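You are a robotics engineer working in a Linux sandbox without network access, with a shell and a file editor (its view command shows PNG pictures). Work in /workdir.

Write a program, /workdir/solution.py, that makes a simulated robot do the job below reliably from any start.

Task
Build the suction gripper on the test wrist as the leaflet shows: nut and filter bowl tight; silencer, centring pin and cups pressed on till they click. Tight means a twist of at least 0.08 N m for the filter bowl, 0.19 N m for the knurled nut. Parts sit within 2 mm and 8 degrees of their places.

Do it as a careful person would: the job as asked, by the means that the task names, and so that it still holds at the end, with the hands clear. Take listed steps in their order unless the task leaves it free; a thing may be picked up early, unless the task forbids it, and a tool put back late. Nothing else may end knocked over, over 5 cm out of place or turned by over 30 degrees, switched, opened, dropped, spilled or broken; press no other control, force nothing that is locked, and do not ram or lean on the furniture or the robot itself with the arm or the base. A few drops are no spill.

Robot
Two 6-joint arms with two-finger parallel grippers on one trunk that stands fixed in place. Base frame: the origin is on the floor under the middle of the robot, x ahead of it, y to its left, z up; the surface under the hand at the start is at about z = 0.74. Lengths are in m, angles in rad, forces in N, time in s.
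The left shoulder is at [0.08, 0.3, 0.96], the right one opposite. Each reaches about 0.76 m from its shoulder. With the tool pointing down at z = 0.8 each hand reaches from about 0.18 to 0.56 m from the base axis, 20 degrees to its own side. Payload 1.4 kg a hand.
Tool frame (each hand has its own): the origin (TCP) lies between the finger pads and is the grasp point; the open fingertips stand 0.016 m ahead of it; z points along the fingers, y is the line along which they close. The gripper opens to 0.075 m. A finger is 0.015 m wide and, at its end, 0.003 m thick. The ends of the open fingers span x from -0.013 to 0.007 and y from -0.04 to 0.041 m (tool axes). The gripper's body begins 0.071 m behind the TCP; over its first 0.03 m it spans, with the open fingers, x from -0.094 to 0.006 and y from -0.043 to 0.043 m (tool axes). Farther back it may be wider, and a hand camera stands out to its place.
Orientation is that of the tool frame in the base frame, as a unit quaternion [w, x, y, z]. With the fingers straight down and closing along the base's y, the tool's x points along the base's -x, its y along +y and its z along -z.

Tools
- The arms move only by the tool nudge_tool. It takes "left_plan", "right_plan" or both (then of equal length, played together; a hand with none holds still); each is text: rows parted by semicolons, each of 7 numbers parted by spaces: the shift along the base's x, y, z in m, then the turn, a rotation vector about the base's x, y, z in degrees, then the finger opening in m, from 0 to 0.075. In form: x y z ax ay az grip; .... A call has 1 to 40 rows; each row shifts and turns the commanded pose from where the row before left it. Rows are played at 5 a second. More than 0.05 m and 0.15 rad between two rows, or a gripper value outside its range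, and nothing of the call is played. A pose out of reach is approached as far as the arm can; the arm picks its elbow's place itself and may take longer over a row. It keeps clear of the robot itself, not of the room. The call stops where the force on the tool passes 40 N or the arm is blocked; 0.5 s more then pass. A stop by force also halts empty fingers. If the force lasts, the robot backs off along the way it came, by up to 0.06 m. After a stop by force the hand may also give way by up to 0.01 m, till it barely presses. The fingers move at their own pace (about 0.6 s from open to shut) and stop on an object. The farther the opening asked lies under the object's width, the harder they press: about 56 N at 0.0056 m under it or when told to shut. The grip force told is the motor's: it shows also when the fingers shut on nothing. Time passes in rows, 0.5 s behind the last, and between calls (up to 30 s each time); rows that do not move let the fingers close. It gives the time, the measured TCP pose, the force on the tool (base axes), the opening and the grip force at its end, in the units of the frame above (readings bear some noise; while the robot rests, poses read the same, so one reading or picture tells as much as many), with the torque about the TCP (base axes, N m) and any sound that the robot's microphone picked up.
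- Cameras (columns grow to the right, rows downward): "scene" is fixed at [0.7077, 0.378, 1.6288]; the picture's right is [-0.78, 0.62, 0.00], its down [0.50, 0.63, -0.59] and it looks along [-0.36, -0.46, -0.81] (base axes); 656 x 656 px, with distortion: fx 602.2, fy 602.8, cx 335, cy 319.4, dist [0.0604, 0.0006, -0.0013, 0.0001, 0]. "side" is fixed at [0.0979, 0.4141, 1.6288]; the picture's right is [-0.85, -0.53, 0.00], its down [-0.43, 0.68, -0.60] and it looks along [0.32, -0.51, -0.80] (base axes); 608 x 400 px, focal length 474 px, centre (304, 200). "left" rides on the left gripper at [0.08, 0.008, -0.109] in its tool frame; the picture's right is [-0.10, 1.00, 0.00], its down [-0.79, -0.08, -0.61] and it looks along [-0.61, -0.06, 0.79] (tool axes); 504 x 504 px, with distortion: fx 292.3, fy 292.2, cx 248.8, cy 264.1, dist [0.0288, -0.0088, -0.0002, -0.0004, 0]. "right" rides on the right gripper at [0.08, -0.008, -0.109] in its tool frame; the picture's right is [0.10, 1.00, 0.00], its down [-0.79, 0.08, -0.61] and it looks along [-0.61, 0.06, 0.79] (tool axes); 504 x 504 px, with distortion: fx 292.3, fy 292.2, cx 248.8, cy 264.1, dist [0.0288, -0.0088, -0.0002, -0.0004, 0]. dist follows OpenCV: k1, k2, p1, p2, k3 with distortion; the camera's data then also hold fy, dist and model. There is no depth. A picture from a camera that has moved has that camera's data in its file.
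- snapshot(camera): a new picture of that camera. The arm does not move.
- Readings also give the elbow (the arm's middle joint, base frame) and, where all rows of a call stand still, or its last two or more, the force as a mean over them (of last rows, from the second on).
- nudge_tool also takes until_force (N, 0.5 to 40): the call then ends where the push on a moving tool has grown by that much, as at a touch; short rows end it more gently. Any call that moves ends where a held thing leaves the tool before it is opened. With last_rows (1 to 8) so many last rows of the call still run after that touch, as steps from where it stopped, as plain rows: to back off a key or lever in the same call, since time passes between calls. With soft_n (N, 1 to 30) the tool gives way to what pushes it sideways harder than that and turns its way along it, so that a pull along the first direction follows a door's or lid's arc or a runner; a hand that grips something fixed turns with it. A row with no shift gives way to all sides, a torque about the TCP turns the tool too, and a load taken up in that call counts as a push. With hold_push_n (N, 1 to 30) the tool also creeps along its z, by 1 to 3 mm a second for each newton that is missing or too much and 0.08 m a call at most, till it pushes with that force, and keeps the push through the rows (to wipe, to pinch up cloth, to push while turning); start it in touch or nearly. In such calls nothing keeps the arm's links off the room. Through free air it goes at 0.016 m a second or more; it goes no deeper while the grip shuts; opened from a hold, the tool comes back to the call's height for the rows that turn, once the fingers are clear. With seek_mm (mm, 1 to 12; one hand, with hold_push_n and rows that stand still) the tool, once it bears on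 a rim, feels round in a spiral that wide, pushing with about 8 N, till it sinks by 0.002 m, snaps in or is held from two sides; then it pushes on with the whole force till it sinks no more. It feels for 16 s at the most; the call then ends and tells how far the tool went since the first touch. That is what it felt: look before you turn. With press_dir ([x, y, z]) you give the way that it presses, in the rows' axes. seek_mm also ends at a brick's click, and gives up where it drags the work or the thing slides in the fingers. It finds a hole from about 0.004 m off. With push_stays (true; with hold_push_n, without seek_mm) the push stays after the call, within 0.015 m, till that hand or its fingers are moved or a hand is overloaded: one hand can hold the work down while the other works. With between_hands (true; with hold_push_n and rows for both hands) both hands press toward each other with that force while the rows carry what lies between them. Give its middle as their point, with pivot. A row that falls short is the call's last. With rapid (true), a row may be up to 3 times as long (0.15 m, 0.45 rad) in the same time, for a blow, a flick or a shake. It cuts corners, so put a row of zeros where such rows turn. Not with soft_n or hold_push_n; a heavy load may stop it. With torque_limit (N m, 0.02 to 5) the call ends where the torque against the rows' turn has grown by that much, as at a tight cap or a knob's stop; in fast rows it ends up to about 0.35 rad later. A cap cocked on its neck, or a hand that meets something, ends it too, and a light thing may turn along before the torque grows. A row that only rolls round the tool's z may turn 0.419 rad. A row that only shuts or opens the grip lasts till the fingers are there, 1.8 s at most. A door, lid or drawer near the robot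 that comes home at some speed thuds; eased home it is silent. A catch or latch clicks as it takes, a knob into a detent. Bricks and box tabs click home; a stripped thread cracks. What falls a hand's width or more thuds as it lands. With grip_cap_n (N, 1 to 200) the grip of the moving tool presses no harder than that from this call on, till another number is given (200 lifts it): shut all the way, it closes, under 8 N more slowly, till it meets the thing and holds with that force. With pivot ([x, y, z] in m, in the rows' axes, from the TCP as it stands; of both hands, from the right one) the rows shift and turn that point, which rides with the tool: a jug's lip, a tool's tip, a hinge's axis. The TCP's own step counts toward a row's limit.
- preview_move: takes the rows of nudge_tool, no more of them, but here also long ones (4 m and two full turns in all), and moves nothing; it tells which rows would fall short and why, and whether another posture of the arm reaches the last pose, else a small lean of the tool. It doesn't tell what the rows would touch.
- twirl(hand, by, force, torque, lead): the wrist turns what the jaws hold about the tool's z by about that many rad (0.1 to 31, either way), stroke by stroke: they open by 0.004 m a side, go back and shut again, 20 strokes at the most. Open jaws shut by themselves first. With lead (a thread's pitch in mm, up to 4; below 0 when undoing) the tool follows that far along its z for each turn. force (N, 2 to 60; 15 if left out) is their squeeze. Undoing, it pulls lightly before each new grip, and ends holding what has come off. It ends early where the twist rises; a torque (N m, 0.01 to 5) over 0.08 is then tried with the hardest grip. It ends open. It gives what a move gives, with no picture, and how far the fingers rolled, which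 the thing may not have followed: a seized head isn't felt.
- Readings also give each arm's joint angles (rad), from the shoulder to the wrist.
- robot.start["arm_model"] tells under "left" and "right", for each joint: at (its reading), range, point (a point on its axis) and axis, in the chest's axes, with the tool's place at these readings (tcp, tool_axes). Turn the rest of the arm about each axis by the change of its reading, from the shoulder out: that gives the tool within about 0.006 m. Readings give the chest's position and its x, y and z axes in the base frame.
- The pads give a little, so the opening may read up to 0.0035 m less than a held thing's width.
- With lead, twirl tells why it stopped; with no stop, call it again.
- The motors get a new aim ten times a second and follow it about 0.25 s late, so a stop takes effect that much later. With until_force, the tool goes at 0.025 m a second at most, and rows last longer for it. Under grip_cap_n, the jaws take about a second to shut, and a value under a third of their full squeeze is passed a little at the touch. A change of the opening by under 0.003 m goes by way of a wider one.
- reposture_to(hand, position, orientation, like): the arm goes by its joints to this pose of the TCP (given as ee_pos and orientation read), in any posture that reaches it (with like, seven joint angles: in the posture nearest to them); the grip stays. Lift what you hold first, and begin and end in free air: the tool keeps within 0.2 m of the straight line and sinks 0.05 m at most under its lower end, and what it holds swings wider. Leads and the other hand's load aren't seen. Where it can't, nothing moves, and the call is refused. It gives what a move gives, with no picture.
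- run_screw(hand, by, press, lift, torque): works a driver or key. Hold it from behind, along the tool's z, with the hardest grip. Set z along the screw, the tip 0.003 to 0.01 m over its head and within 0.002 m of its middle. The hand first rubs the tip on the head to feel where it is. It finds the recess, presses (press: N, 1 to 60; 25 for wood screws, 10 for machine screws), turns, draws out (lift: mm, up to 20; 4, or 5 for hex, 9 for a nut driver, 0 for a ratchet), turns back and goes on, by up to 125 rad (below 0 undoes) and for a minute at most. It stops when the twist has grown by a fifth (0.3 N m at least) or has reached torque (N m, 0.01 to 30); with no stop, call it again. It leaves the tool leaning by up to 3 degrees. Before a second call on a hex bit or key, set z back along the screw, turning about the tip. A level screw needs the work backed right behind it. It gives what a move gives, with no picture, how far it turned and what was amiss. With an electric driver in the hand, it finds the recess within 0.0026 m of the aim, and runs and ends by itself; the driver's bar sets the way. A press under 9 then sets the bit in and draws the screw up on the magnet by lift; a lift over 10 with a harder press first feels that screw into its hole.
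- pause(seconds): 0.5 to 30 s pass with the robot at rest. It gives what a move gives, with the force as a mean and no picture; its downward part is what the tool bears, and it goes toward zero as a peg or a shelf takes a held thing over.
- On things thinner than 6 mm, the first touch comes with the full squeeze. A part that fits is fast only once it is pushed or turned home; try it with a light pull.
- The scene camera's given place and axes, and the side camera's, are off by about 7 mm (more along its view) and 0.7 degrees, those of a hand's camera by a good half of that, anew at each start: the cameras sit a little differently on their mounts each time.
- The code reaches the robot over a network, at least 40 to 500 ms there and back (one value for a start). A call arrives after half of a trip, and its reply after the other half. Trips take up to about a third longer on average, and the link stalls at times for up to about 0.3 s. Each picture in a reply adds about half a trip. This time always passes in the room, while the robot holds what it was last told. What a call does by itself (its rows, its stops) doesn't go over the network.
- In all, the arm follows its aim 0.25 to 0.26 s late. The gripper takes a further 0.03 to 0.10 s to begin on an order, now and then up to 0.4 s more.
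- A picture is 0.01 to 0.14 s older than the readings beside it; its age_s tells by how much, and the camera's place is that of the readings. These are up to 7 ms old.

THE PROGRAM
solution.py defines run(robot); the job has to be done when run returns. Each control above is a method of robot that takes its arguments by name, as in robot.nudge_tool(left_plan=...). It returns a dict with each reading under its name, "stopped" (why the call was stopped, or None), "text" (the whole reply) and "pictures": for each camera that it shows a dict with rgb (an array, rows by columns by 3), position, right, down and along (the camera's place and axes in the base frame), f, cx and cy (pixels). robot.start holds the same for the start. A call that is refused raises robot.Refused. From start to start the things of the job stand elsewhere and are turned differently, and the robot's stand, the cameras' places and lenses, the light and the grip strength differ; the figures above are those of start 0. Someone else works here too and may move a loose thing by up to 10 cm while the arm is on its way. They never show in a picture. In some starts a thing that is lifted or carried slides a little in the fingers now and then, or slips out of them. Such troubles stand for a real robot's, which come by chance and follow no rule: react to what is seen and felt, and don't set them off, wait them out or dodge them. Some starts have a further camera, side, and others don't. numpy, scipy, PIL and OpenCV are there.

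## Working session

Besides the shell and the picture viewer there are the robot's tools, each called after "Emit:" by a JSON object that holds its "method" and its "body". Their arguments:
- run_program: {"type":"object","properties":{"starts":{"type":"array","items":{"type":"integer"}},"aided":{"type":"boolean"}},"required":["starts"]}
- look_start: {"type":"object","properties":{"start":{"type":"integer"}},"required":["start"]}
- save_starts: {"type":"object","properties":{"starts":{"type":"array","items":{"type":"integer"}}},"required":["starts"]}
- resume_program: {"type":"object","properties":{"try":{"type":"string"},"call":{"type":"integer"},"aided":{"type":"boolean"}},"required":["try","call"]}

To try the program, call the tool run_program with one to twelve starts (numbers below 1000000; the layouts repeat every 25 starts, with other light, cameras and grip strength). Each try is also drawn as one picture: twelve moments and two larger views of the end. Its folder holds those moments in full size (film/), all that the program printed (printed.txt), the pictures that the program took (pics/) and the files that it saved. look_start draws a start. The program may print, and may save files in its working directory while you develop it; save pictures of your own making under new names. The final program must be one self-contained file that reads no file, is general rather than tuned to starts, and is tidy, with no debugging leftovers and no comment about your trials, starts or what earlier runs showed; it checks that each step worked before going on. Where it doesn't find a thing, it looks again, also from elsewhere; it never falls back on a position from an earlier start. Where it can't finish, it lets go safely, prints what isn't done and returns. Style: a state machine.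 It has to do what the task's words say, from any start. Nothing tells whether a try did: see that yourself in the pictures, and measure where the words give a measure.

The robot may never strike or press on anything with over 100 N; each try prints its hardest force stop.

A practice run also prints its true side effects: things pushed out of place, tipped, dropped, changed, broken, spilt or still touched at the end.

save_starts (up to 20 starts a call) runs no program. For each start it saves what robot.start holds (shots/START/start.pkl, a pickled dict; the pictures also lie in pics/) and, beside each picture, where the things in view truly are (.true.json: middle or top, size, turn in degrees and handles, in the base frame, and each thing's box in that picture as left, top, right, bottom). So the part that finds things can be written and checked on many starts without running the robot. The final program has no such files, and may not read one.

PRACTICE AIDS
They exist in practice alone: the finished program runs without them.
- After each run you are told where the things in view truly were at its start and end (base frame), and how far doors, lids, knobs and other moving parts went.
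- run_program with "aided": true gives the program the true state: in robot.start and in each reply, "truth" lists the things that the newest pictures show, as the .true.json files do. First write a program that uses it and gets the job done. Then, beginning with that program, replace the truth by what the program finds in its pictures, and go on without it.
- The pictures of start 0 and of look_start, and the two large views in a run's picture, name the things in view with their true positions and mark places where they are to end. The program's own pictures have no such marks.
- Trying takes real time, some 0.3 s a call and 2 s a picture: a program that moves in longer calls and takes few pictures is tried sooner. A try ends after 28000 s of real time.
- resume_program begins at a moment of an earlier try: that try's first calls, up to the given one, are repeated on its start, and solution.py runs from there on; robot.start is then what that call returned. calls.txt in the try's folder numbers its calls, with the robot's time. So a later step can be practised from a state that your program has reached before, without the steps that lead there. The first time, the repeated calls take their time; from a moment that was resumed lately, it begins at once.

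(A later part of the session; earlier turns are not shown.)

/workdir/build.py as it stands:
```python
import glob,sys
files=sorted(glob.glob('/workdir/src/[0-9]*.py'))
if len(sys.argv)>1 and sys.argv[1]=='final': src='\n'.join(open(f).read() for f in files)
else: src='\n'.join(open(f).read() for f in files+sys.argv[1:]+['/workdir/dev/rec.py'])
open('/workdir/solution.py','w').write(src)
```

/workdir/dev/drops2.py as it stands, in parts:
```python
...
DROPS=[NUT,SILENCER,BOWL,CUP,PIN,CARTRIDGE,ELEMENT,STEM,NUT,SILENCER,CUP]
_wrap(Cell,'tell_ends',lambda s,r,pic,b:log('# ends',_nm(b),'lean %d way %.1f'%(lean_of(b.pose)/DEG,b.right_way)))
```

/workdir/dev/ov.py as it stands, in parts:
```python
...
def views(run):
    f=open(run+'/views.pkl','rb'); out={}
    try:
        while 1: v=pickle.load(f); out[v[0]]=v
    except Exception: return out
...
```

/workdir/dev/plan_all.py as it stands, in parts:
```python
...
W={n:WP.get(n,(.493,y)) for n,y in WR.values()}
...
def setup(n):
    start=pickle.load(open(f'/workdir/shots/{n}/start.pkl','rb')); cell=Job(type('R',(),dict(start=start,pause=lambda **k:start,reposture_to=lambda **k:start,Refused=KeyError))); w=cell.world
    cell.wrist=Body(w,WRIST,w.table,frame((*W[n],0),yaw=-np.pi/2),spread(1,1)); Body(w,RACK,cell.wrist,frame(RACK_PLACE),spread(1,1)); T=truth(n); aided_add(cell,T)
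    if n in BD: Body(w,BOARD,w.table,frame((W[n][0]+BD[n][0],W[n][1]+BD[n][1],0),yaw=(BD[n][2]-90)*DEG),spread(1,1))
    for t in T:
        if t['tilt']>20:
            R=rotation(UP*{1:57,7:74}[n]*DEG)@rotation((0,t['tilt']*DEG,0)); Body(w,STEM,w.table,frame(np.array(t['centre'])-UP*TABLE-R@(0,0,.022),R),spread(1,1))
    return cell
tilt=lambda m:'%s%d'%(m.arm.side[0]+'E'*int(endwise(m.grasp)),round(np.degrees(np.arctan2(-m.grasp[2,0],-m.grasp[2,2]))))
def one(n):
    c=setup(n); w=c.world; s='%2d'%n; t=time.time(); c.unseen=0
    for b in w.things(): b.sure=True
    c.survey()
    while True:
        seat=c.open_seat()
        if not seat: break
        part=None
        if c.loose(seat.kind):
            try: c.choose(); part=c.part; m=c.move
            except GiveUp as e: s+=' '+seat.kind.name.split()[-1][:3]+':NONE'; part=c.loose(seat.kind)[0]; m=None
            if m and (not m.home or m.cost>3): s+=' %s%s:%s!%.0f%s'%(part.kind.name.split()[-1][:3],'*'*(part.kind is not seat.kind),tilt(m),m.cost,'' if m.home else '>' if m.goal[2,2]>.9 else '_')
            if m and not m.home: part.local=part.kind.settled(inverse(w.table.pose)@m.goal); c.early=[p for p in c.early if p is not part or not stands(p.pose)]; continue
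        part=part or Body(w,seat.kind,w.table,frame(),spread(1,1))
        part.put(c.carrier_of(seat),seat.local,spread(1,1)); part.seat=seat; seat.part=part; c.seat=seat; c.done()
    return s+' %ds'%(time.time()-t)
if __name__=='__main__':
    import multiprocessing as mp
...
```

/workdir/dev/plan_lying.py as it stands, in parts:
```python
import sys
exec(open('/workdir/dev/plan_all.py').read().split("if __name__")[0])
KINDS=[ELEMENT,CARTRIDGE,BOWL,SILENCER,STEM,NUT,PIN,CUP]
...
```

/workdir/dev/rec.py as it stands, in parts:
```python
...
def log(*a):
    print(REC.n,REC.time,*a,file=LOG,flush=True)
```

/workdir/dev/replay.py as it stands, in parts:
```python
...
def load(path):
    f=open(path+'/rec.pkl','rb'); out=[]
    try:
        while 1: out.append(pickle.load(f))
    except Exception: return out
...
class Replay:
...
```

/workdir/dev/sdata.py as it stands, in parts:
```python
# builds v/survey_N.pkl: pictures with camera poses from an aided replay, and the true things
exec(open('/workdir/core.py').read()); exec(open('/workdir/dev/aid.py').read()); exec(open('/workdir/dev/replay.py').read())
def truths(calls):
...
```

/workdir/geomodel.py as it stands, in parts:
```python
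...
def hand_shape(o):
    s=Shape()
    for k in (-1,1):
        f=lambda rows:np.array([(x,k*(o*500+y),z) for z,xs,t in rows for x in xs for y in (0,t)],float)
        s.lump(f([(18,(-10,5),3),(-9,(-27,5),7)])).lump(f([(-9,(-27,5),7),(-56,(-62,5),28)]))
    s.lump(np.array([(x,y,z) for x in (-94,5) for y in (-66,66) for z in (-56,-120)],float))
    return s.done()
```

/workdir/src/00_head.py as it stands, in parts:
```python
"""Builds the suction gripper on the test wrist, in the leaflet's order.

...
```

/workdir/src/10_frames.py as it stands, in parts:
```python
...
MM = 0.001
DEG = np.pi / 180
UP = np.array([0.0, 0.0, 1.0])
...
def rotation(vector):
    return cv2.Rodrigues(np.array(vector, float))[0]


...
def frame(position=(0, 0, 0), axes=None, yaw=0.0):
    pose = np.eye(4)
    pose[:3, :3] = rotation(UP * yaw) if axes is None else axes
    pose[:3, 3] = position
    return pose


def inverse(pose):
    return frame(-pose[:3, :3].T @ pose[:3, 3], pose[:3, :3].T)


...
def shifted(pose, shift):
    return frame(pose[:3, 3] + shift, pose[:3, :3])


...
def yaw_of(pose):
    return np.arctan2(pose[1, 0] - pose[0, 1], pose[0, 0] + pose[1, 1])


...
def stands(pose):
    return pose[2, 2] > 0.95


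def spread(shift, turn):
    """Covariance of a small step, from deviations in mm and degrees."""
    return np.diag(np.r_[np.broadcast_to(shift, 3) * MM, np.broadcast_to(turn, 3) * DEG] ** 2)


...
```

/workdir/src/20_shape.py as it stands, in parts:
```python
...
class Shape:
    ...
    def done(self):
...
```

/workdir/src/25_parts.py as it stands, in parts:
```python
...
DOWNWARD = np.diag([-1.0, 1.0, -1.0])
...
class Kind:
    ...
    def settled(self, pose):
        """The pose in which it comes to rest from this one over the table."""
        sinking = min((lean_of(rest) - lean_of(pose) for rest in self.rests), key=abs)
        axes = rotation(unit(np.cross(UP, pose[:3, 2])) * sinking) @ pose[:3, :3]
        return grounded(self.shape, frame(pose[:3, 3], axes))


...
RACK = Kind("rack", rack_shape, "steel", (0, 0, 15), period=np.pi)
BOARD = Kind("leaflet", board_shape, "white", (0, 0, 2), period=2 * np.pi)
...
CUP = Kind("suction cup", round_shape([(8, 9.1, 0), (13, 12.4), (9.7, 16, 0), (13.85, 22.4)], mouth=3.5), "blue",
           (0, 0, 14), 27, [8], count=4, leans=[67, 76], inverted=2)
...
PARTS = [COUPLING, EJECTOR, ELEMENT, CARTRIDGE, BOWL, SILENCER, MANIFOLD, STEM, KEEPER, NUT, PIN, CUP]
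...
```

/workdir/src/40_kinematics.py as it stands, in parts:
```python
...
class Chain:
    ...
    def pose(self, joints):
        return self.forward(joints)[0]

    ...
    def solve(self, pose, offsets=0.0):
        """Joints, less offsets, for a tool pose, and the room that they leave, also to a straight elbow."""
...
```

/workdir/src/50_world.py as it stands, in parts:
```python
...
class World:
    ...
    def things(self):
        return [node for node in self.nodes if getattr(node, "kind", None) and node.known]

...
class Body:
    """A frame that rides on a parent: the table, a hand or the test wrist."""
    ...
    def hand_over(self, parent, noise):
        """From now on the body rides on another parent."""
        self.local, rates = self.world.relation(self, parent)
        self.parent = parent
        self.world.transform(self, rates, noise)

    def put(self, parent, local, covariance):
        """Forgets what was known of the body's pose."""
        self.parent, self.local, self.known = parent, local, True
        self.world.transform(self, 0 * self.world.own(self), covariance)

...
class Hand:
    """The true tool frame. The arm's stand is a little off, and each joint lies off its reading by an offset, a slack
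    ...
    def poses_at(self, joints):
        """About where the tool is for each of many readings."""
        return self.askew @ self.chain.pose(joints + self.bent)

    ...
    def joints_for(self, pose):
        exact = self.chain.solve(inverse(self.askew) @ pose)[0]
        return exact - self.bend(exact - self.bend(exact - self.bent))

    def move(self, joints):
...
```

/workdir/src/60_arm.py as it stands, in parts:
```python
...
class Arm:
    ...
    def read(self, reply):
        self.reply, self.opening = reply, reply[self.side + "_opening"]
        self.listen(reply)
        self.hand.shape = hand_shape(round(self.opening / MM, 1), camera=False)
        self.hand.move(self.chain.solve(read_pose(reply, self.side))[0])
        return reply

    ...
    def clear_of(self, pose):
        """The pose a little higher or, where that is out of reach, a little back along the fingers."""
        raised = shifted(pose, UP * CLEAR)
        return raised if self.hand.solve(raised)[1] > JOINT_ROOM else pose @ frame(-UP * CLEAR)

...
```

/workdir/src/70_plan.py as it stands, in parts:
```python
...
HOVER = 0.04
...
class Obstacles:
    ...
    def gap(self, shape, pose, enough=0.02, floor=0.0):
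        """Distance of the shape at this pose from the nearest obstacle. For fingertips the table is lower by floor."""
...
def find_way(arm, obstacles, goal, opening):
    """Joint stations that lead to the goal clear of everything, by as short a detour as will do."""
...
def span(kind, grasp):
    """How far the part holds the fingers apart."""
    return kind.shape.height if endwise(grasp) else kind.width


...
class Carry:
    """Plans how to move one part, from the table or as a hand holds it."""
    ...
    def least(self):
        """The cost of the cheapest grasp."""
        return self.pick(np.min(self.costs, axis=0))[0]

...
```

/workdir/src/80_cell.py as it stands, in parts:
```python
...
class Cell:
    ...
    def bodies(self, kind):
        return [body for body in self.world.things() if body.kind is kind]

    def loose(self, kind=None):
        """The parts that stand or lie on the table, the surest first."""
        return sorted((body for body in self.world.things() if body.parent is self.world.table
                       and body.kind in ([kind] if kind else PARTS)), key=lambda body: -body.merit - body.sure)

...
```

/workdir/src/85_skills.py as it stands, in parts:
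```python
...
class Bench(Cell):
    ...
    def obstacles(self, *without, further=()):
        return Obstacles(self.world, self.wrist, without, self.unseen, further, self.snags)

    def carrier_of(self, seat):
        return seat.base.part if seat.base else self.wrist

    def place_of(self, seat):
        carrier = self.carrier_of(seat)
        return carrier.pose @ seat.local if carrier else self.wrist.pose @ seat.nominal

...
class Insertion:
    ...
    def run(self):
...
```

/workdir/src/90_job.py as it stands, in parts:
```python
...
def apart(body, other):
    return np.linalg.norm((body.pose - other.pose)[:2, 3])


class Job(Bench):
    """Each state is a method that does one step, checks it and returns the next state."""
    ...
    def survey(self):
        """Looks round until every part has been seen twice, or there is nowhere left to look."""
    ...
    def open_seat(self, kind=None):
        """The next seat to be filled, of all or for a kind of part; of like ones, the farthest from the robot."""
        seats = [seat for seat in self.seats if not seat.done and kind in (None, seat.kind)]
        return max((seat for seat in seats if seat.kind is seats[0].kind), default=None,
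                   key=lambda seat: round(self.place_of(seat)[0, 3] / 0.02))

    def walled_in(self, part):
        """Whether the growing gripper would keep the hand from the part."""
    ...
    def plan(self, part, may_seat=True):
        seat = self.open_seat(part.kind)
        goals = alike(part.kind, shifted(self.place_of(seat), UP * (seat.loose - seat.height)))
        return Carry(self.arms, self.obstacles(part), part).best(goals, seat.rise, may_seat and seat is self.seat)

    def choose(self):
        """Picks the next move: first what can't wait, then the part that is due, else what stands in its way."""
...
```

```bash
cd /workdir && export OMP_NUM_THREADS=1 OPENBLAS_NUM_THREADS=1 && cat core.py; grep -n "def aided_add" -A14 dev/aid.py; cat > dev/ways.py <<'E'
"""plan_all, with the ways checked too; argument n or n:seed (arm errors and moved parts at random)"""
exec(open('/workdir/dev/plan_all.py').read().split('def one(n)')[0])
def jump(arm,j): arm.hand.move(np.array(j)); arm.aim=arm.joints
def way(c,arm,pose,opening):
    if arm.hand.solve(pose)[1]<.02: return 9
    j=arm.hand.joints_for(pose); short,st=find_way(arm,c.obstacles(),j,max(arm.opening,opening or 0)); jump(arm,j); return short
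def one(a):
    n,seed=(list(map(int,a.split(':')))+[0])[:2]
    c=setup(n); w=c.world; s='%5s'%a; t=time.time(); c.unseen=0; rng=np.random.default_rng(seed*100+n)
    if not c.bodies(BOARD): Body(w,BOARD,w.table,frame((W[n][0]+.17,W[n][1]-.02,0),yaw=-90*DEG),spread(1,1))
    for arm in c.arms:
        if seed: arm.hand.errors[0]+=rng.normal(0,Hand.DOUBT[0])
        jump(arm,[0.35 if arm.side=="right" else -0.35,-0.1,1.95,0.9,np.pi/2,0])
    for b in w.things(): b.sure=True
    c.survey()
    while True:
        seat=c.open_seat()
        if not seat: break
        part=None; nm=seat.kind.name.split()[-1][:3]
        if c.loose(seat.kind):
            try: c.choose(); part=c.part; m=c.move
            except GiveUp as e: s+=' '+nm+':NONE'; part=c.loose(seat.kind)[0]; m=None
            if m:
                arm=m.arm; a1=way(c,arm,shifted(part.pose@m.grasp,UP*HOVER),m.opening)
                at=part.pose[:2,3].round(3); jump(arm,arm.hand.joints_for(part.pose@m.grasp)); part.hand_over(arm.hand,spread(0,0)); arm.load=part; arm.opening=span(part.kind,m.grasp)
                jump(arm,arm.hand.joints_for(arm.clear_of(arm.hand.pose)))
                a2=way(c,arm,shifted(m.goal,UP*(seat.rise if m.home else .025))@inverse(part.local),None)
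                jump(arm,arm.hand.joints_for(arm.clear_of(m.goal@inverse(part.local)))); arm.load=None; part.hand_over(w.table,spread(0,0)); arm.opening+=.006
                if max(a1,a2)>.004: s+=' [%s %s %s to %.0f on %.0f]'%(nm,at,tilt(m),a1*1e3,a2*1e3)
            if m and not m.home: part.local=part.kind.settled(inverse(w.table.pose)@m.goal); part.relays+=1; c.early=[p for p in c.early if p is not part or not stands(p.pose)]; s+=' '+part.kind.name.split()[-1][:3]+'>'; continue
        part=part or Body(w,seat.kind,w.table,frame(),spread(1,1))
        part.put(c.carrier_of(seat),seat.local,spread(1,1)); part.seat=seat; seat.part=part; c.seat=seat; c.done()
    return s+' %ds'%(time.time()-t)
if __name__=='__main__':
    import multiprocessing as mp
    for s in mp.Pool(2).imap(one,sys.argv[1:] or [str(k) for k in range(25)]): print(s,flush=True)
E
python - <<'E'
import json,glob
for m in (10,35):
  T={}
  for f in glob.glob(f'/workdir/shots/{m}/pics/*.true.json'):
    for t in json.load(open(f))['things']: T[t['name'],tuple(t['centre'])]=t
  print([k for k in T if 'cup' in k[0] and 'stem' not in k[0]])
E
timeout 550 python dev/ways.py 10 10:1 10:2 10:3
```

```text
import glob as _g, pickle, json, sys, time
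for _f in sorted(_g.glob('/workdir/src/[0-9]*.py')): exec(compile(open(_f).read(),_f,'exec'),globals())
np.set_printoptions(precision=3,suppress=True,linewidth=170)
def draw(pic,pose,bodies,screens=(),im=None,k=3,col=(0,255,0)):
    if im is None: im=cv2.resize(pic.rgb[...,::-1],None,fx=k,fy=k,interpolation=cv2.INTER_CUBIC)
    P,T,W=visible_edges(pic,pose,bodies,screens)
    for u in pic.project(apply(pose,P[W>0])): cv2.circle(im,tuple(np.round(((u+.5)*k-.5)*8).astype(int)),6,col,-1,cv2.LINE_AA,3)
    return im
def crop(im,uv,w,k=3):
    return cv2.getRectSubPix(im,(2*w*k,2*w*k),(float(round(uv[0]*k))+.5,float(round(uv[1]*k))+.5))[::-1,::-1].copy()
3:def aided_add(cell,truth):
4-    w=cell.world; kinds={k.name:k for k in PARTS}
5-    for t in truth:
6-        k=kinds[t['name']]; mine=[b for b in w.things() if b.kind is k]
7-        if t['tilt']<20 and len(mine)<k.count and t['centre'][2]<.77 and all(np.hypot(*(b.pose[:2,3]-t['centre'][:2]))>.03 for b in mine):
8-            Body(w,k,w.table,frame(t['centre'][:2]+[0],yaw=t['yaw']*DEG),spread((1,1,.2),(.15,.15,1)))
9-def aided_world(cell,wy):
10-    w=cell.world
11-    cell.wrist=Body(w,WRIST,w.table,frame((.493,wy,0),yaw=-np.pi/2),spread((8,3,.2),(.1,.1,.5)))
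12-    Body(w,RACK,w.table,frame((.493+.0245,wy-.212,0),yaw=-np.pi/2),spread((8,4,.3),(.1,.1,.5)))
13-    aided_add(cell,cell.robot.start['truth'])
14-def mmdeg(v): return np.r_[v[:3]/MM,v[3:]/DEG]
15-def report(seen): return ' '.join('%s:%s%.2f/%d/%d'%(b.kind.name.split()[-1][:4],'+' if ok else '-',b.fit.support,b.fit.count,b.fit.surprise) for b,ok in seen.items() if ok is not None)
16-def overlay(cell,arm,pic,name,k=2):
17-    im=cv2.resize(pic.rgb[...,::-1],None,fx=k,fy=k,interpolation=cv2.INTER_CUBIC)
[('suction cup', (0.376, -0.349, 0.751)), ('suction cup', (0.549, -0.378, 0.751))]
[('suction cup', (0.376, -0.349, 0.751)), ('suction cup', (0.549, -0.378, 0.751))]
   10 cup> man> 12s
 10:1 cup> man> [ste [ 0.578 -0.306] r15 to 6 on 1] 11s
 10:2 cup> man> 12s
 10:3 cup> man> 13s
```

```bash
cd /workdir && cat dev/trace.py | cut -c1-260; cat dev/sum.sh; cat dev/rec.py | cut -c1-200
```

```text
import sys as _sys
def mmdeg(v): return np.r_[v[:3]/MM,v[3:]/DEG]
def _nm(b): return b.kind.name.split()[-1][:4]
def overlay(cell,arm,pic,k=2):
    im=cv2.resize(pic.rgb[...,::-1],None,fx=k,fy=k,interpolation=cv2.INTER_CUBIC)
    for b in cell.world.things():
        pose=inverse(arm.camera.pose)@b.pose
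        if not pic.shows(apply(pose,b.shape.corners)).any(): continue
        P,T,W=visible_edges(pic,pose,[(b.shape,np.eye(4))],cell.screens(arm,b))
        for u in pic.project(apply(pose,P[W>0])): cv2.circle(im,tuple(np.round(((u+.5)*k-.5)*8).astype(int)),4,(0,255,0),-1,cv2.LINE_AA,3)
    return im[::-1,::-1]
def _state(arm):
    r=arm.reply; s=arm.side
    return '%s lag %s F %s T %s op %.1f/%d %s %s'%(s[0],((arm.aim-arm.joints)*1000).round().astype(int).tolist(),r[s+'_force'],r[s+'_wrist_torque'],r[s+'_opening']*1000,r[s+'_finger_force'],r['stopped'] or '',[l for l in r['text'].split('\n') if 'hear' in l] o
def _truth(part):
    T=[t for t in (REC.truth or []) if t['name']==part.kind.name]
    if not T: return ''
    c=apply(part.pose,part.kind.shape.middle*(0,0,1)); t=min(T,key=lambda t:np.linalg.norm(t['centre']-c))
    return 'true %s %s yaw %s tilt %s err %s'%(t['centre'],t['foot_top_z'],t['yaw'],t['tilt'],((c-t['centre'])*1000).round(1))
def _wrap(cls,name,after):
    f=getattr(cls,name)
    def g(self,*a,**k):
        r=None
        try: r=f(self,*a,**k); return r
        finally: after(self,r,*a,**k)
    setattr(cls,name,g)
_SEEN={}; _VIEWS=open('views.pkl','wb')
def _see(self,r,arm,pic,body,slip=None):
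    if r is not None: _SEEN[body]='%s:%s%.2f/%d/%d'%(_nm(body),'+' if r else '-',body.fit.support,body.fit.count,body.fit.surprise)
_wrap(Cell,'see',_see)
def _look(self,r,arm,part=None,*a,**k):
    import pickle
    log('  look',_SEEN.get(part,'?') if part else '',_SEEN.get(self.wrist,''),'%d/%d'%(sum('+' in v for v in _SEEN.values()),len(_SEEN)),*[v for b,v in _SEEN.items() if ':-' in v and b is not part and b is not self.wrist],_truth(part) if part else ''); _SEEN.c
    pickle.dump((REC.n,arm.side,arm.opening,arm.camera.pose,arm.hand.pose,[(b.kind.name,b.pose,b is part) for b in self.world.things()]),_VIEWS); _VIEWS.flush()
_wrap(Cell,'look',_look)
_wrap(Cell,'forget',lambda s,r,b:log('# forget',_nm(b),b.pose[:3,3].round(3).tolist(),b.sure))
def _disc(s,r,arm):
    for b in s.loose():
        if not b.sure and getattr(b,'_t',None) is not b.kind: b._t=b.kind; log('# new',_nm(b),b.pose[:3,3].round(3).tolist(),'tilt %d merit %.2f'%(lean_of(b.pose)/DEG,b.merit),_truth(b)[-38:])
        if b.sure: b._t=None
_wrap(Cell,'discover',_disc)
_wrap(Arm,'play',lambda s,r,aims,*a,**k:log('   ',_sys._getframe(2).f_code.co_name,_sys._getframe(3).f_code.co_name,len(aims),_state(s)))
_wrap(Screwing,'turn',lambda s,r,*a,**k:log('*',_nm(s.part),_sys._getframe(2).f_code.co_name,r,'left %.1f angle %d/%d twist %.2f'%(s.left/MM,s.angle/DEG,s.sweep/DEG,s.twist),'CLICK' if s.arm.clicked else ''))
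_wrap(Insertion,'look',lambda s,r:log('*',_nm(s.part),_sys._getframe(2).f_code.co_name if _sys._getframe(2).f_code.co_name!='past' else _sys._getframe(3).f_code.co_name+'?',r,mmdeg(s.offset).round(1),s.arm.reply[s.arm.side+'_force'],'CLICK' if s.arm.clicked el
def _load(s,r,*a):
    p=s.arm.load; d=mmdeg(base_step(s._held,p.local)) if p and getattr(s,'_held',None) is not None else np.zeros(6)
    if p: s._held=p.local
    if np.abs(d/(1.5,1.5,1.5,3,3,3)).max()>1: log('# slid',_nm(p),d.round(1),r)
_wrap(Bench,'check_load',_load)
_wrap(Bench,'grip',lambda s,r,p,g:setattr(s,'_held',p.local))
def _move(s):
    m=s.move
    return '%s %s cost %.1f %s psi %d'%(_nm(s.part),'home' if m.home else 'aside',m.cost,m.arm.side,np.degrees(np.arctan2(-m.grasp[2,0],-m.grasp[2,2]))) if m and m.arm and s.part else ''
_wrap(Job,'choose',lambda s,r:log('===== choose',r and r.__name__,_move(s),s.part.pose[:3,3].round(3).tolist() if s.part else ''))
_wrap(Job,'carry',lambda s,r:log('===== carry',_move(s)))
_wrap(Job,'check',lambda s,r:log('===== check',r and r.__name__))
_wrap(Insertion,'locate',lambda s,r:log('* locate',r,mmdeg(s.offset).round(1)))
_wrap(Job,'begin_survey',lambda s,r:log('===== survey',[k.name for k in s.missing()]))
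_rec=Job.recover
def _recover(s):
    log('===== TROUBLE',s.trouble)
    if not isinstance(s.trouble,Trouble):
        import traceback; traceback.print_exception(s.trouble,file=LOG); log('===== BUG',repr(s.trouble)); print('BUG',repr(s.trouble)[:80])
    return _rec(s)
Job.recover=_recover
_wrap(Job,'abandon',lambda s,r:log('===== TROUBLE abandon'))
_wrap(Job,'finish',lambda s,r:log('===== finish',sum(x.done for x in s.seats)))
for d in runs/$1_start*; do echo "== $d aside $(grep -c 'carry.*aside' $d/log.txt) clicks $(grep -E '^\S+ \S+ \* .*press_home.*CLICK' $d/log.txt | wc -l) bowl $(grep -E '^\S+ \S+ \* bowl tighten' $d/log.txt | awk '{print $12}' | tail -4 | tr '\n' ' ') nut($(grep -cE '^\S+ \S+ \* nut tighten' $d/log.txt)) $(grep -E '^\S+ \S+ \* nut tighten' $d/log.txt | awk '{print $12}' | tail -4| tr '\n' ' ') $(tail -1 $d/log.txt)"; grep -E "TROUBLE|BUG|# slid|# forget.*True" $d/log.txt | cut -c1-130 | head -${2:-14}; done

import pickle as _pk, time as _tm
np.set_printoptions(precision=2,suppress=True,linewidth=200)
CAP=globals().get('CAP',1450)
class Cap(BaseException): pass
class Recorder:
    def __init__(s,robot):
        s._r=robot; s.start=robot.start; s.Refused=robot.Refused; s.n=0; s.time=robot.start['time']; s.truth=robot.start.get('truth')
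        s._f=open('rec.pkl','wb'); _pk.dump(('start',{},robot.start),s._f)
    def __getattr__(s,name):
        def call(**k):
            if s.n>CAP: raise Cap()
            r=getattr(s._r,name)(**k); s.n+=1; s.time=r.get('time',s.time); s.truth=r.get('truth',s.truth)
            _pk.dump((name,k,r),s._f); s._f.flush(); return r
        return call
_run=run
def run(robot):
    global REC,LOG
    REC=robot if type(robot).__name__=='Replay' else Recorder(robot); LOG=open('log.txt','w'); t=_tm.process_time()
    try: _run(REC)
    except Cap: print('CAPPED')
    except Exception:
        import traceback; traceback.print_exc(file=LOG); print('CRASH',traceback.format_exc()[-200:])
    finally: print('calls',REC.n,'sim',REC.time,'cpu',round(_tm.process_time()-t)); LOG.close()
def log(*a):
    print(REC.n,REC.time,*a,file=LOG,flush=True)
```

```bash
cd /workdir && export OMP_NUM_THREADS=1 OPENBLAS_NUM_THREADS=1 && cat > /tmp/w1.py <<'E'
exec(open('/workdir/dev/ways.py').read().split('def one(a)')[0])
for seed in range(8):
    c=setup(10); w=c.world; c.unseen=0; rng=np.random.default_rng(seed)
    for arm in c.arms:
        if seed: arm.hand.errors[0]+=rng.normal(0,Hand.DOUBT[0])
        jump(arm,[0.35 if arm.side=="right" else -0.35,-0.1,1.95,0.9,np.pi/2,0])
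    for b in w.things(): b.sure=True
    while sum(not s.done for s in c.seats)>2:
        seat=c.open_seat(); L=[p for p in c.loose(seat.kind) if abs(p.pose[0,3]-.549)>.002]
        part=L[0] if L else Body(w,seat.kind,w.table,frame(),spread(1,1))
        part.put(c.carrier_of(seat),seat.local,spread(1,1)); part.seat=seat; seat.part=part; c.seat=seat; c.done()
    try: c.choose()
    except GiveUp as e: print(e); continue
    m=c.move; p=c.part; arm=m.arm; T=p.pose@m.grasp
    print(seed,tilt(m),'cost %.1f'%m.cost,m.home,'yaw',np.degrees(np.arctan2(-T[1,0],-T[0,0])).round(),[round(1e3*c.obstacles(p).gap(hand_shape(round(m.opening/MM)),shifted(T,UP*h),.03,.012)) for h in np.arange(0,.2,.02)],
      'way',way(c,arm,shifted(T,UP*HOVER),m.opening))
E
python /tmp/w1.py
```

```text
0 r-15 cost 4.0 False yaw -100.0 [3, 4, 9, 13, 16, 19, 9, 11, 19, 30] way 0.0030070394363969546
1 r-15 cost 4.0 False yaw -100.0 [3, 4, 9, 13, 16, 19, 9, 11, 19, 30] way 0.0035909723371015025
2 r-15 cost 4.0 False yaw -100.0 [3, 4, 9, 13, 16, 19, 9, 11, 19, 30] way 0.0030813002321563206
3 r-15 cost 4.0 False yaw -100.0 [3, 4, 9, 13, 16, 19, 9, 11, 19, 30] way 0.0009690481999501625
4 r-15 cost 4.1 False yaw -100.0 [3, 4, 9, 13, 16, 19, 9, 11, 19, 30] way 0.002881104696511292
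5 r-15 cost 3.9 False yaw -100.0 [3, 4, 9, 13, 16, 19, 9, 11, 19, 30] way 0.004381296947371214
6 r-15 cost 4.0 False yaw -100.0 [3, 4, 9, 13, 16, 19, 9, 11, 19, 30] way 0.0029185160821140876
7 r-15 cost 4.0 False yaw -100.0 [3, 4, 9, 13, 16, 19, 9, 11, 19, 30] way 0.0026647089365181478
```

```bash
cd /workdir && export OMP_NUM_THREADS=1 OPENBLAS_NUM_THREADS=1 && cat >> dev/trace.py <<'E'
_fw=find_way
def find_way(arm,obstacles,goal,opening):
    r=_fw(arm,obstacles,goal,opening)
    if r[0]>0.005:
        import pickle
        log('# way short %.1f'%(r[0]/MM),arm.hand.pose[:3,3].round(3).tolist(),arm.hand.poses_at(goal)[:3,3].round(3).tolist())
        pickle.dump((arm.side,arm.joints,goal,opening,arm.hand.errors,arm.hand.stand.local,obstacles.table,[(b.kind.name,b.pose,b is arm.load) for b in arm.hand.world.things()]),open('way%d.pkl'%REC.n,'wb'))
    return r
E
python build.py dev/trace.py
```

```text
(no output)
```

Emit:
{"method": "run_program", "body": {"starts": [210], "aided": true}}

```text
start 210: the program ran to its end; ended at 1503 s after 898 calls; force stops 0; side effects: none; picture: runs/033_start210/film.png
truly, at the start (base frame, m): coupling middle [0.417, -0.012, 0.749], turned 47.0 degrees; ejector body middle [0.528, -0.198, 0.762], turned 167.0 degrees; nozzle cartridge middle [0.604, -0.377, 0.755], turned 71.0 degrees; filter element middle [0.33, -0.376, 0.75], turned 56.0 degrees; manifold middle [0.537, 0.035, 0.746], turned 80.0 degrees; keeper plate middle [0.575, -0.097, 0.744], turned 0.0 degrees; cup stem middle [0.578, -0.306, 0.762], turned -91.0 degrees; cup stem middle [0.437, -0.618, 0.762], turned -46.0 degrees; cup stem middle [0.273, -0.228, 0.762], turned -158.0 degrees; cup stem middle [0.266, -0.416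, 0.762], turned 152.0 degrees; silencer middle [0.458, -0.456, 0.754], turned 50.0 degrees; filter bowl middle [0.372, -0.563, 0.757], turned -35.0 degrees; knurled nut middle [0.355, -0.088, 0.751], turned -153.0 degrees; centring pin middle [0.317, -0.573, 0.752], turned 160.0 degrees; suction cup middle [0.376, -0.349, 0.751], turned 107.0 degrees; suction cup middle [0.549, -0.378, 0.751], turned 110.0 degrees
truly, at the end (base frame, m): coupling middle [0.493, -0.303, 0.804], turned -92.0 degrees; ejector body middle [0.493, -0.303, 0.829], turned -92.0 degrees; nozzle cartridge middle [0.491, -0.359, 0.83], turned 32.0 degrees; filter element middle [0.494, -0.247, 0.845], turned 83.0 degrees; manifold middle [0.493, -0.303, 0.835], turned 89.0 degrees; keeper plate middle [0.493, -0.303, 0.848], turned -1.0 degrees; cup stem middle [0.518, -0.329, 0.853], turned -126.0 degrees; cup stem middle [0.519, -0.278, 0.853], turned 14.0 degrees; cup stem middle [0.467, -0.328, 0.853], turned 134.0 degrees; cup stem middle [0.468, -0.277, 0.854], turned -125.0 degrees; silencer middle [0.491, -0.359, 0.843], turned 64.0 degrees; filter bowl middle [0.495, -0.247, 0.846], turned 11.0 degrees; knurled nut middle [0.493, -0.303, 0.863], turned 75.0 degrees; centring pin middle [0.493, -0.303, 0.889], turned -169.0 degrees; suction cup middle [0.519, -0.278, 0.878], turned 165.0 degrees; suction cup middle [0.518, -0.329, 0.878], turned 107.0 degrees
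The suction gripper is built.
calls 898 sim 1503.0 cpu 80
```

```bash
cd /workdir; ls -la --time-style=full-iso runs/033_start210 | head -20; bash dev/sum.sh 033; grep -E "way short|===== (choose|carry)|# new cup" runs/033_start210/log.txt | grep -E "way|cup|aside" | cut -c1-150; nproc; uptime
```

```text
total 202884
drwxr-xr-x  4 agent agent      4096 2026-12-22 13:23:00.686230896 +0000 .
drwxr-xr-x 94 agent agent      4096 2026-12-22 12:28:21.858111058 +0000 ..
-rw-r--r--  1 agent agent     20208 1970-01-01 00:00:00.000000000 +0000 calls.txt
drwxr-xr-x  2 agent agent      4096 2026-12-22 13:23:00.626230894 +0000 film
-rw-r--r--  1 agent agent   1104893 1970-01-01 00:00:00.000000000 +0000 film.png
-rw-r--r--  1 agent agent    119270 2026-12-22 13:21:59.363552800 +0000 log.txt
drwxr-xr-x  2 agent agent     20480 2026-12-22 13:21:56.306829722 +0000 pics
-rw-r--r--  1 agent agent        58 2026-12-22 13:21:59.363552800 +0000 printed.txt
-rw-r--r--  1 agent agent 205279949 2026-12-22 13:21:59.363552800 +0000 rec.pkl
-rw-r--r--  1 agent agent    133099 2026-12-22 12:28:21.866903908 +0000 solution.py
-rw-r--r--  1 agent agent   1038220 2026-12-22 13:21:56.526228551 +0000 views.pkl
== runs/033_start210 aside 2 clicks 6 bowl 0.20 0.31 0.34 0.42  nut(24) 0.36 0.41 0.40 0.44  898 1503.0 ===== finish 18
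105 170.5 ===== TROUBLE the ejector body isn't where it was
106 172.2 # forget body [0.528, -0.198, 0.74] True
125 200.5 # slid body [ 0.6 -0.2  4.6  0.7 -0.1  0.5] True
153 242.1 # slid elem [-1.   0.  -2.2  0.2 -1.6 -0. ] True
197 305.0 # slid cart [-1.5  0.3 -1.4 -0.5 -1.3  0.2] True
349 581.7 # slid mani [-1.6  0.1 -0.4 -0.3 -1.3  0. ] True
861 1455.9 # slid cup [-3.5 -0.2 -4.   0.3 -2.8 -0.1] True
17 25.1 # new cup [0.548, -0.375, 0.74] tilt 0 merit 0.45  yaw 110.0 tilt 0 err [-0.5  3.3 -0.1]
24 38.4 # new cup [0.291, -0.323, 0.74] tilt 0 merit 0.64 w 107.0 tilt 0 err [-85.4  25.8  -0.3]
24 38.4 # new cup [0.376, -0.349, 0.74] tilt 0 merit 0.58  yaw 107.0 tilt 0 err [ 0.3 -0.3 -0.3]
49 75.9 # new cup [0.597, -0.458, 0.74] tilt 0 merit 0.52 w 110.0 tilt 0 err [ 47.6 -79.6   0.2]
335 561.8 ===== choose approach mani aside cost 1.8 left psi 20 [0.538, 0.036, 0.74]
349 581.7 ===== carry mani aside cost 1.4 left psi 19
765 1310.8 ===== choose approach cup home cost 1.6 right psi 10 [0.548, -0.379, 0.74]
775 1323.7 ===== carry cup home cost 0.2 right psi 10
793 1350.4 ===== choose approach cup home cost 0.4 right psi 14 [0.375, -0.349, 0.74]
803 1364.1 ===== carry cup home cost 0.1 right psi 14
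816 1384.3 ===== choose approach cup home cost 0.5 right psi 10 [0.289, -0.323, 0.74]
826 1398.1 ===== carry cup home cost 0.2 right psi 9
846 1426.0 ===== choose approach cup home cost 0.5 right psi 20 [0.596, -0.459, 0.74]
859 1444.2 ===== carry cup aside cost 0.5 right psi 19
869 1464.9 ===== choose approach cup home cost 0.2 right psi 14 [0.423, -0.124, 0.74]
879 1475.0 ===== carry cup home cost 0.1 right psi 14
2
 13:23:28 up 59 min,  0 users,  load average: 0.07, 0.04, 0.00
```

```bash
cd /workdir && ls runs/033_start210/pics | wc -l; ls runs/033_start210/pics | sed 's/^[0-9]*_//' | sort | uniq -c; python - <<'E'
import os,glob,numpy as np
fs=sorted(glob.glob('/workdir/runs/033_start210/pics/*.png'),key=os.path.getmtime)
t=np.array([os.path.getmtime(f) for f in fs]); print(len(fs),t[-1]-t[0])
print([(os.path.basename(f),round(x-t[0],1)) for f,x in list(zip(fs,t))[100:125]])
print(np.round(np.diff(t[::len(t)//20]),0)); print(np.sort(np.diff(t))[-10:])
import pickle
f=open('/workdir/runs/033_start210/rec.pkl','rb'); from collections import Counter
C=Counter()
try:
    while True:
        n,k,r=pickle.load(f); C[n,tuple(k)[:1],tuple(r.get('pictures',{}))]+=1
        if n=='nudge_tool': last=r
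except EOFError: pass
print(C); print(last['text'])
E
```

```text
528
     13 left.json
     13 left.png
    249 right.json
    249 right.png
      1 scene.json
      1 scene.png
      1 side.json
      1 side.png
264 0.0
[('828_right.png', np.float64(0.0)), ('612_right.png', np.float64(0.0)), ('926_right.png', np.float64(0.0)), ('932_right.png', np.float64(0.0)), ('175_right.png', np.float64(0.0)), ('806_right.png', np.float64(0.0)), ('249_right.png', np.float64(0.0)), ('944_right.png', np.float64(0.0)), ('505_right.png', np.float64(0.0)), ('493_right.png', np.float64(0.0)), ('108_right.png', np.float64(0.0)), ('794_right.png', np.float64(0.0)), ('262_right.png', np.float64(0.0)), ('568_right.png', np.float64(0.0)), ('429_right.png', np.float64(0.0)), ('520_right.png', np.float64(0.0)), ('950_right.png', np.float64(0.0)), ('177_right.png', np.float64(0.0)), ('195_right.png', np.float64(0.0)), ('132_right.png', np.float64(0.0)), ('561_right.png', np.float64(0.0)), ('408_right.png', np.float64(0.0)), ('888_right.png', np.float64(0.0)), ('148_right.png', np.float64(0.0)), ('855_right.png', np.float64(0.0))]
[0. 0. 0. 0. 0. 0. 0. 0. 0. 0. 0. 0. 0. 0. 0. 0. 0. 0. 0. 0.]
[0. 0. 0. 0. 0. 0. 0. 0. 0. 0.]
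Counter({('nudge_tool', ('right_plan',), ()): 598, ('snapshot', ('camera',), ('right',)): 248, ('nudge_tool', ('left_plan',), ()): 20, ('snapshot', ('camera',), ('left',)): 12, ('pause', ('seconds',), ()): 10, ('reposture_to', ('hand',), ()): 10, ('start', (), ('scene', 'right', 'left', 'side')): 1})
time: 1503.0
left_ee_pos: [0.335, 0.402, 0.9803]
left_orientation: [0.197, -0.172, 0.965, 0.033]
left_force: [0.1, 0.0, 0.2]
left_wrist_torque: [-0.05, -0.01, -0.03]
left_opening: 0.0481
left_finger_force: 0.0
left_joint angles: [-0.358, -0.124, 0.0, 1.948, 0.915, 1.564, -0.005]
left_elbow: [0.0487, 0.2967, 1.2249]
right_ee_pos: [0.338, -0.3998, 0.9759]
right_orientation: [0.197, 0.168, 0.965, -0.036]
right_force: [4.8, 0.2, 2.5]
right_wrist_torque: [-0.01, -0.07, 0.05]
right_opening: 0.0332
right_finger_force: 0.0
right_joint angles: [-0.342, -0.115, 0.0, 1.958, 0.895, 1.576, 0.002]
right_elbow: [0.051, -0.2953, 1.224]
right joints allow a turn about the tool's z of: [2.094, -2.094]
chest position: [0.0, -0.0, 0.96]
chest axes: [[1.0, 0.0, 0.0], [0.0, 1.0, 0.0], [0.0, 0.0, 1.0]]
```

```bash
cd /workdir && for d in runs/02[04679]_* runs/03[0-3]_*; do echo "$d $(date -r $d/solution.py +%H:%M:%S) $(date -r $d/printed.txt +%H:%M:%S) $(tail -1 $d/calls.txt | cut -d' ' -f1,2)"; done | sed 's/runs\///' | paste - - | column -t
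```

```text
bash: column: command not found
```

```bash
cd /workdir && for d in runs/02[4679]_* runs/03[0-3]_*; do echo "$d $(date -r $d/solution.py +%H:%M:%S) $(date -r $d/printed.txt +%H:%M:%S) $(tail -1 $d/calls.txt | cut -d' ' -f1,2)"; done | sed 's/runs\///' | paste - -
```

```text
024_start33 00:14:23 00:54:51 938 1797.0	024_start34 00:14:46 00:56:34 848 1862.1
024_start38 00:14:23 01:07:24 1135 2375.1	024_start41 00:14:45 01:03:32 1034 2309.1
024_start42 00:14:45 00:41:39 616 1301.9	024_start45 00:14:42 00:51:35 894 1771.1
024_start46 00:14:22 00:41:19 549 1131.6	024_start47 00:14:18 01:18:53 1403 2895.5
026_start78 02:17:35 03:01:49 1357 2413.0	026_start83 02:17:35 04:14:09 3510 7155.7
026_start85 02:17:35 03:35:41 2644 4267.2	026_start87 02:17:34 04:09:22 3418 6571.6
027_start51 05:01:02 05:31:08 874 1688.0	027_start52 05:01:04 05:37:34 870 2124.1
027_start57 05:01:03 05:38:36 1039 2141.4	027_start64 05:01:03 05:41:23 993 2363.6
029_start45 06:13:44 06:52:11 998 1974.7	029_start5 06:13:45 06:50:00 924 1788.3
029_start58 06:13:44 06:53:22 867 2011.4	029_start69 06:13:43 06:47:47 833 1677.4
030_start59 06:59:43 07:29:39 800 1622.3	030_start67 06:59:38 07:43:52 1215 2189.7
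030_start71 06:59:42 07:29:48 850 1651.9	030_start73 06:59:43 07:36:56 1012 1946.5
031_start17 08:03:48 08:12:23 327 566.4	031_start21 08:03:48 08:10:39 252 539.1
031_start8 08:03:48 08:12:08 298 585.8	032_start200 08:15:31 08:48:45 912 1727.3
032_start203 08:15:31 08:47:53 962 1690.3	032_start204 08:15:53 08:51:31 951 1879.2
032_start206 08:15:30 08:51:24 944 1819.7	032_start210 08:15:32 08:48:29 909 1702.9
033_start210 12:28:21 13:21:59 898 1503.0	
```

```bash
cd /workdir; free -m | head -2; df -h /workdir | tail -1; export OMP_NUM_THREADS=1 OPENBLAS_NUM_THREADS=1 && cat > /tmp/w2.py <<'E'
exec(open('/workdir/dev/ways.py').read().split('def one(a)')[0])
f=open('/workdir/runs/033_start210/views.pkl','rb')
while True:
    v=pickle.load(f)
    if v[0]>760: break
things=v[5]; P=lambda nm:[p for n,p,_ in things if n==nm]
print(P('leaflet')[0][:3,3],yaw_of(P('leaflet')[0])/DEG,P('test wrist')[0][:3,3])
for seed in range(6):
    c=setup(10); w=c.world; c.unseen=0; rng=np.random.default_rng(seed)
    c.bodies(BOARD)[0].local=inverse(w.table.pose)@P('leaflet')[0]
    for arm in c.arms:
        if seed: arm.hand.errors[0]+=rng.normal(0,Hand.DOUBT[0])
        jump(arm,[0.35 if arm.side=="right" else -0.35,-0.1,1.95,0.9,np.pi/2,0])
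    for b in w.things(): b.sure=True
    cup=[p for p in c.loose(CUP) if abs(p.pose[0,3]-.549)<.002][0]; cup.local=shifted(cup.local,np.r_[rng.normal(0,.0007,2),0])
    wi=c.walled_in(cup)
    while sum(not s.done for s in c.seats)>2:
        seat=c.open_seat(); L=[p for p in c.loose(seat.kind) if p is not cup]
        part=L[0] if L else Body(w,seat.kind,w.table,frame(),spread(1,1))
        part.put(c.carrier_of(seat),seat.local,spread(1,1)); part.seat=seat; seat.part=part; c.seat=seat; c.done()
    try: c.choose()
    except GiveUp as e: print(wi,e); continue
    m=c.move; p=c.part; arm=m.arm; T=p.pose@m.grasp
    print(seed,'walled',wi,tilt(m),'cost %.1f'%m.cost,m.home,'yaw',np.degrees(np.arctan2(-T[1,0],-T[0,0])).round(),[round(1e3*c.obstacles(p).gap(hand_shape(round(m.opening/MM)),shifted(T,UP*h),.03,.012)) for h in np.arange(0,.2,.02)],
      'way %.1f'%(1e3*way(c,arm,shifted(T,UP*HOVER),m.opening)))
E
python /tmp/w2.py
```

```text
               total        used        free      shared  buff/cache   available
Mem:            3984         352        3455          13         401        3632
/dev/vda        252G  3.1G   79G   4% /
[ 0.658 -0.405  0.74 ] -91.02008861218121 [ 0.492 -0.304  0.74 ]
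0 walled True r-15 cost 4.0 False yaw -100.0 [3, 4, 9, 13, 16, 19, 9, 11, 19, 30] way 3.1
1 walled True r-15 cost 4.1 False yaw -100.0 [2, 4, 8, 12, 16, 19, 9, 11, 19, 30] way 3.1
2 walled True r-15 cost 4.0 False yaw -100.0 [3, 5, 9, 13, 16, 19, 10, 11, 19, 30] way 2.8
3 walled True r-15 cost 4.0 False yaw -100.0 [3, 4, 9, 13, 16, 19, 10, 11, 19, 30] way 0.8
4 walled True r-15 cost 4.1 False yaw -100.0 [3, 4, 9, 13, 17, 19, 9, 11, 19, 30] way 3.3
5 walled True r-15 cost 4.1 False yaw -100.0 [2, 3, 8, 12, 15, 19, 9, 11, 19, 30] way 3.5
```

```bash
cd /workdir && cat dev/replay.py | cut -c1-220; grep -E "=====" runs/033_start210/log.txt | head -8
```

```text
import pickle,sys,os
def load(path):
    f=open(path+'/rec.pkl','rb'); out=[]
    try:
        while 1: out.append(pickle.load(f))
    except Exception: return out
class End(BaseException): pass
class Replay:
    replay=True
    class Refused(Exception): pass
    def __init__(s,path,upto=10**9):
        s.calls=load(path); s.start=s.calls[0][2]; s.n=0; s.time=0; s.truth=s.start.get('truth'); s.upto=upto
    def __getattr__(s,name):
        def call(**k):
            if s.n+1>=min(len(s.calls),s.upto+1): raise End('end')
            if s.calls[s.n+1][0]!=name: raise End(f'diverged at {s.n+1}')
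            s.n+=1; r=s.calls[s.n][2]; s.time=r.get('time',s.time); s.truth=r.get('truth',s.truth); return r
        return call
26 40.3 ===== survey ['coupling', 'filter bowl', 'manifold', 'cup stem', 'keeper plate', 'knurled nut', 'centring pin', 'suction cup']
63 94.2 ===== choose approach coup home cost 2.2 right psi 29 [0.417, -0.011, 0.74]
76 120.9 ===== carry coup home cost 1.2 right psi 30
103 165.3 ===== check done
103 165.3 ===== choose approach body home cost 1.6 right psi 10 [0.528, -0.198, 0.74]
105 170.5 ===== TROUBLE the ejector body isn't where it was
107 174.2 ===== choose g  
107 174.2 ===== survey ['ejector body']
```

```bash
cd /workdir && export OMP_NUM_THREADS=1 OPENBLAS_NUM_THREADS=1 && cat > /tmp/w3.py <<'E'
exec(open('/workdir/dev/ways.py').read().split('def one(a)')[0])
exec(open('/workdir/dev/replay.py').read())
import copy
c=Job(Replay('/workdir/runs/033_start210',63))
try: c.run()
except End as e: print(e)
w=c.world
print([ (p.kind.name,p.pose[:2,3]) for p in c.early])
cup=[p for p in c.loose(CUP) if abs(p.pose[0,3]-.549)<.004][0]
for part in c.loose():
    if apart(part,c.wrist)>.25: continue
    last = max(k for k, seat in enumerate(c.seats) if seat.kind is part.kind)
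    coming = [(seat.kind.shape, c.place_of(seat)) for seat in c.seats[:last] if not seat.part]
    earlier = [other for other in c.loose() if PARTS.index(other.kind) <= PARTS.index(part.kind)]
    print(part.kind.name,part.pose[:2,3],[round(float(Carry(c.arms, c.obstacles(*earlier, further=more), part).least()),2) for more in ([], coming)])
print(c.arms[1].hand.errors[0]/DEG, c.bodies(RACK)[0].local[:3,3])
while sum(not s.done for s in c.seats)>2:
    seat=c.open_seat(); L=[p for p in c.loose(seat.kind) if p is not cup]
    part=L[0]
    part.put(c.carrier_of(seat),seat.local,spread(1,1)); part.seat=seat; seat.part=part; c.seat=seat; c.done()
c.seat=c.open_seat()
for p in c.loose():
    m=c.plan(p); arm=m.arm; T=p.pose@m.grasp
    jump(arm,arm.hand.joints_for(frame((.518,-.278,.91),rotation((0,-.2,0))@DOWNWARD)))
    print(p.pose[:2,3],tilt(m),'cost %.1f'%m.cost,m.home,'yaw',np.degrees(np.arctan2(-T[1,0],-T[0,0])).round(),[round(1e3*c.obstacles(p).gap(hand_shape(round(m.opening/MM)),shifted(T,UP*h),.03,.012)) for h in np.arange(0,.2,.02)],
      'way %.1f'%(1e3*way(c,arm,shifted(T,UP*HOVER),m.opening)))
E
python /tmp/w3.py
```

```text
end
[]
filter element [ 0.329 -0.375] [0.16, 0.16]
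silencer [ 0.458 -0.456] [0.09, 0.09]
suction cup [ 0.29  -0.322] [0.35, 0.35]
ejector body [ 0.528 -0.198] [0.17, 0.17]
cup stem [ 0.273 -0.228] [0.29, 0.29]
suction cup [ 0.376 -0.349] [0.1, 0.19]
nozzle cartridge [ 0.604 -0.377] [0.32, 0.45]
keeper plate [ 0.575 -0.096] [0.41, 0.41]
suction cup [ 0.549 -0.378] [0.6, 1.3]
cup stem [ 0.578 -0.305] [0.23, 0.74]
suction cup [ 0.597 -0.458] [0.38, 0.38]
[ 0.652  0.502  0.203  2.516  1.783 -0.609] [ 0.214  0.018 -0.   ]
[ 0.549 -0.378] r5 cost 1.5 True yaw -10.0 [4, 8, 9, 5, 11, 13, 10, 8, 18, 30] way 15.4
[ 0.597 -0.458] r20 cost 0.5 True yaw -18.0 [20, 23, 30, 30, 30, 30, 30, 30, 30, 30] way 0.0
```

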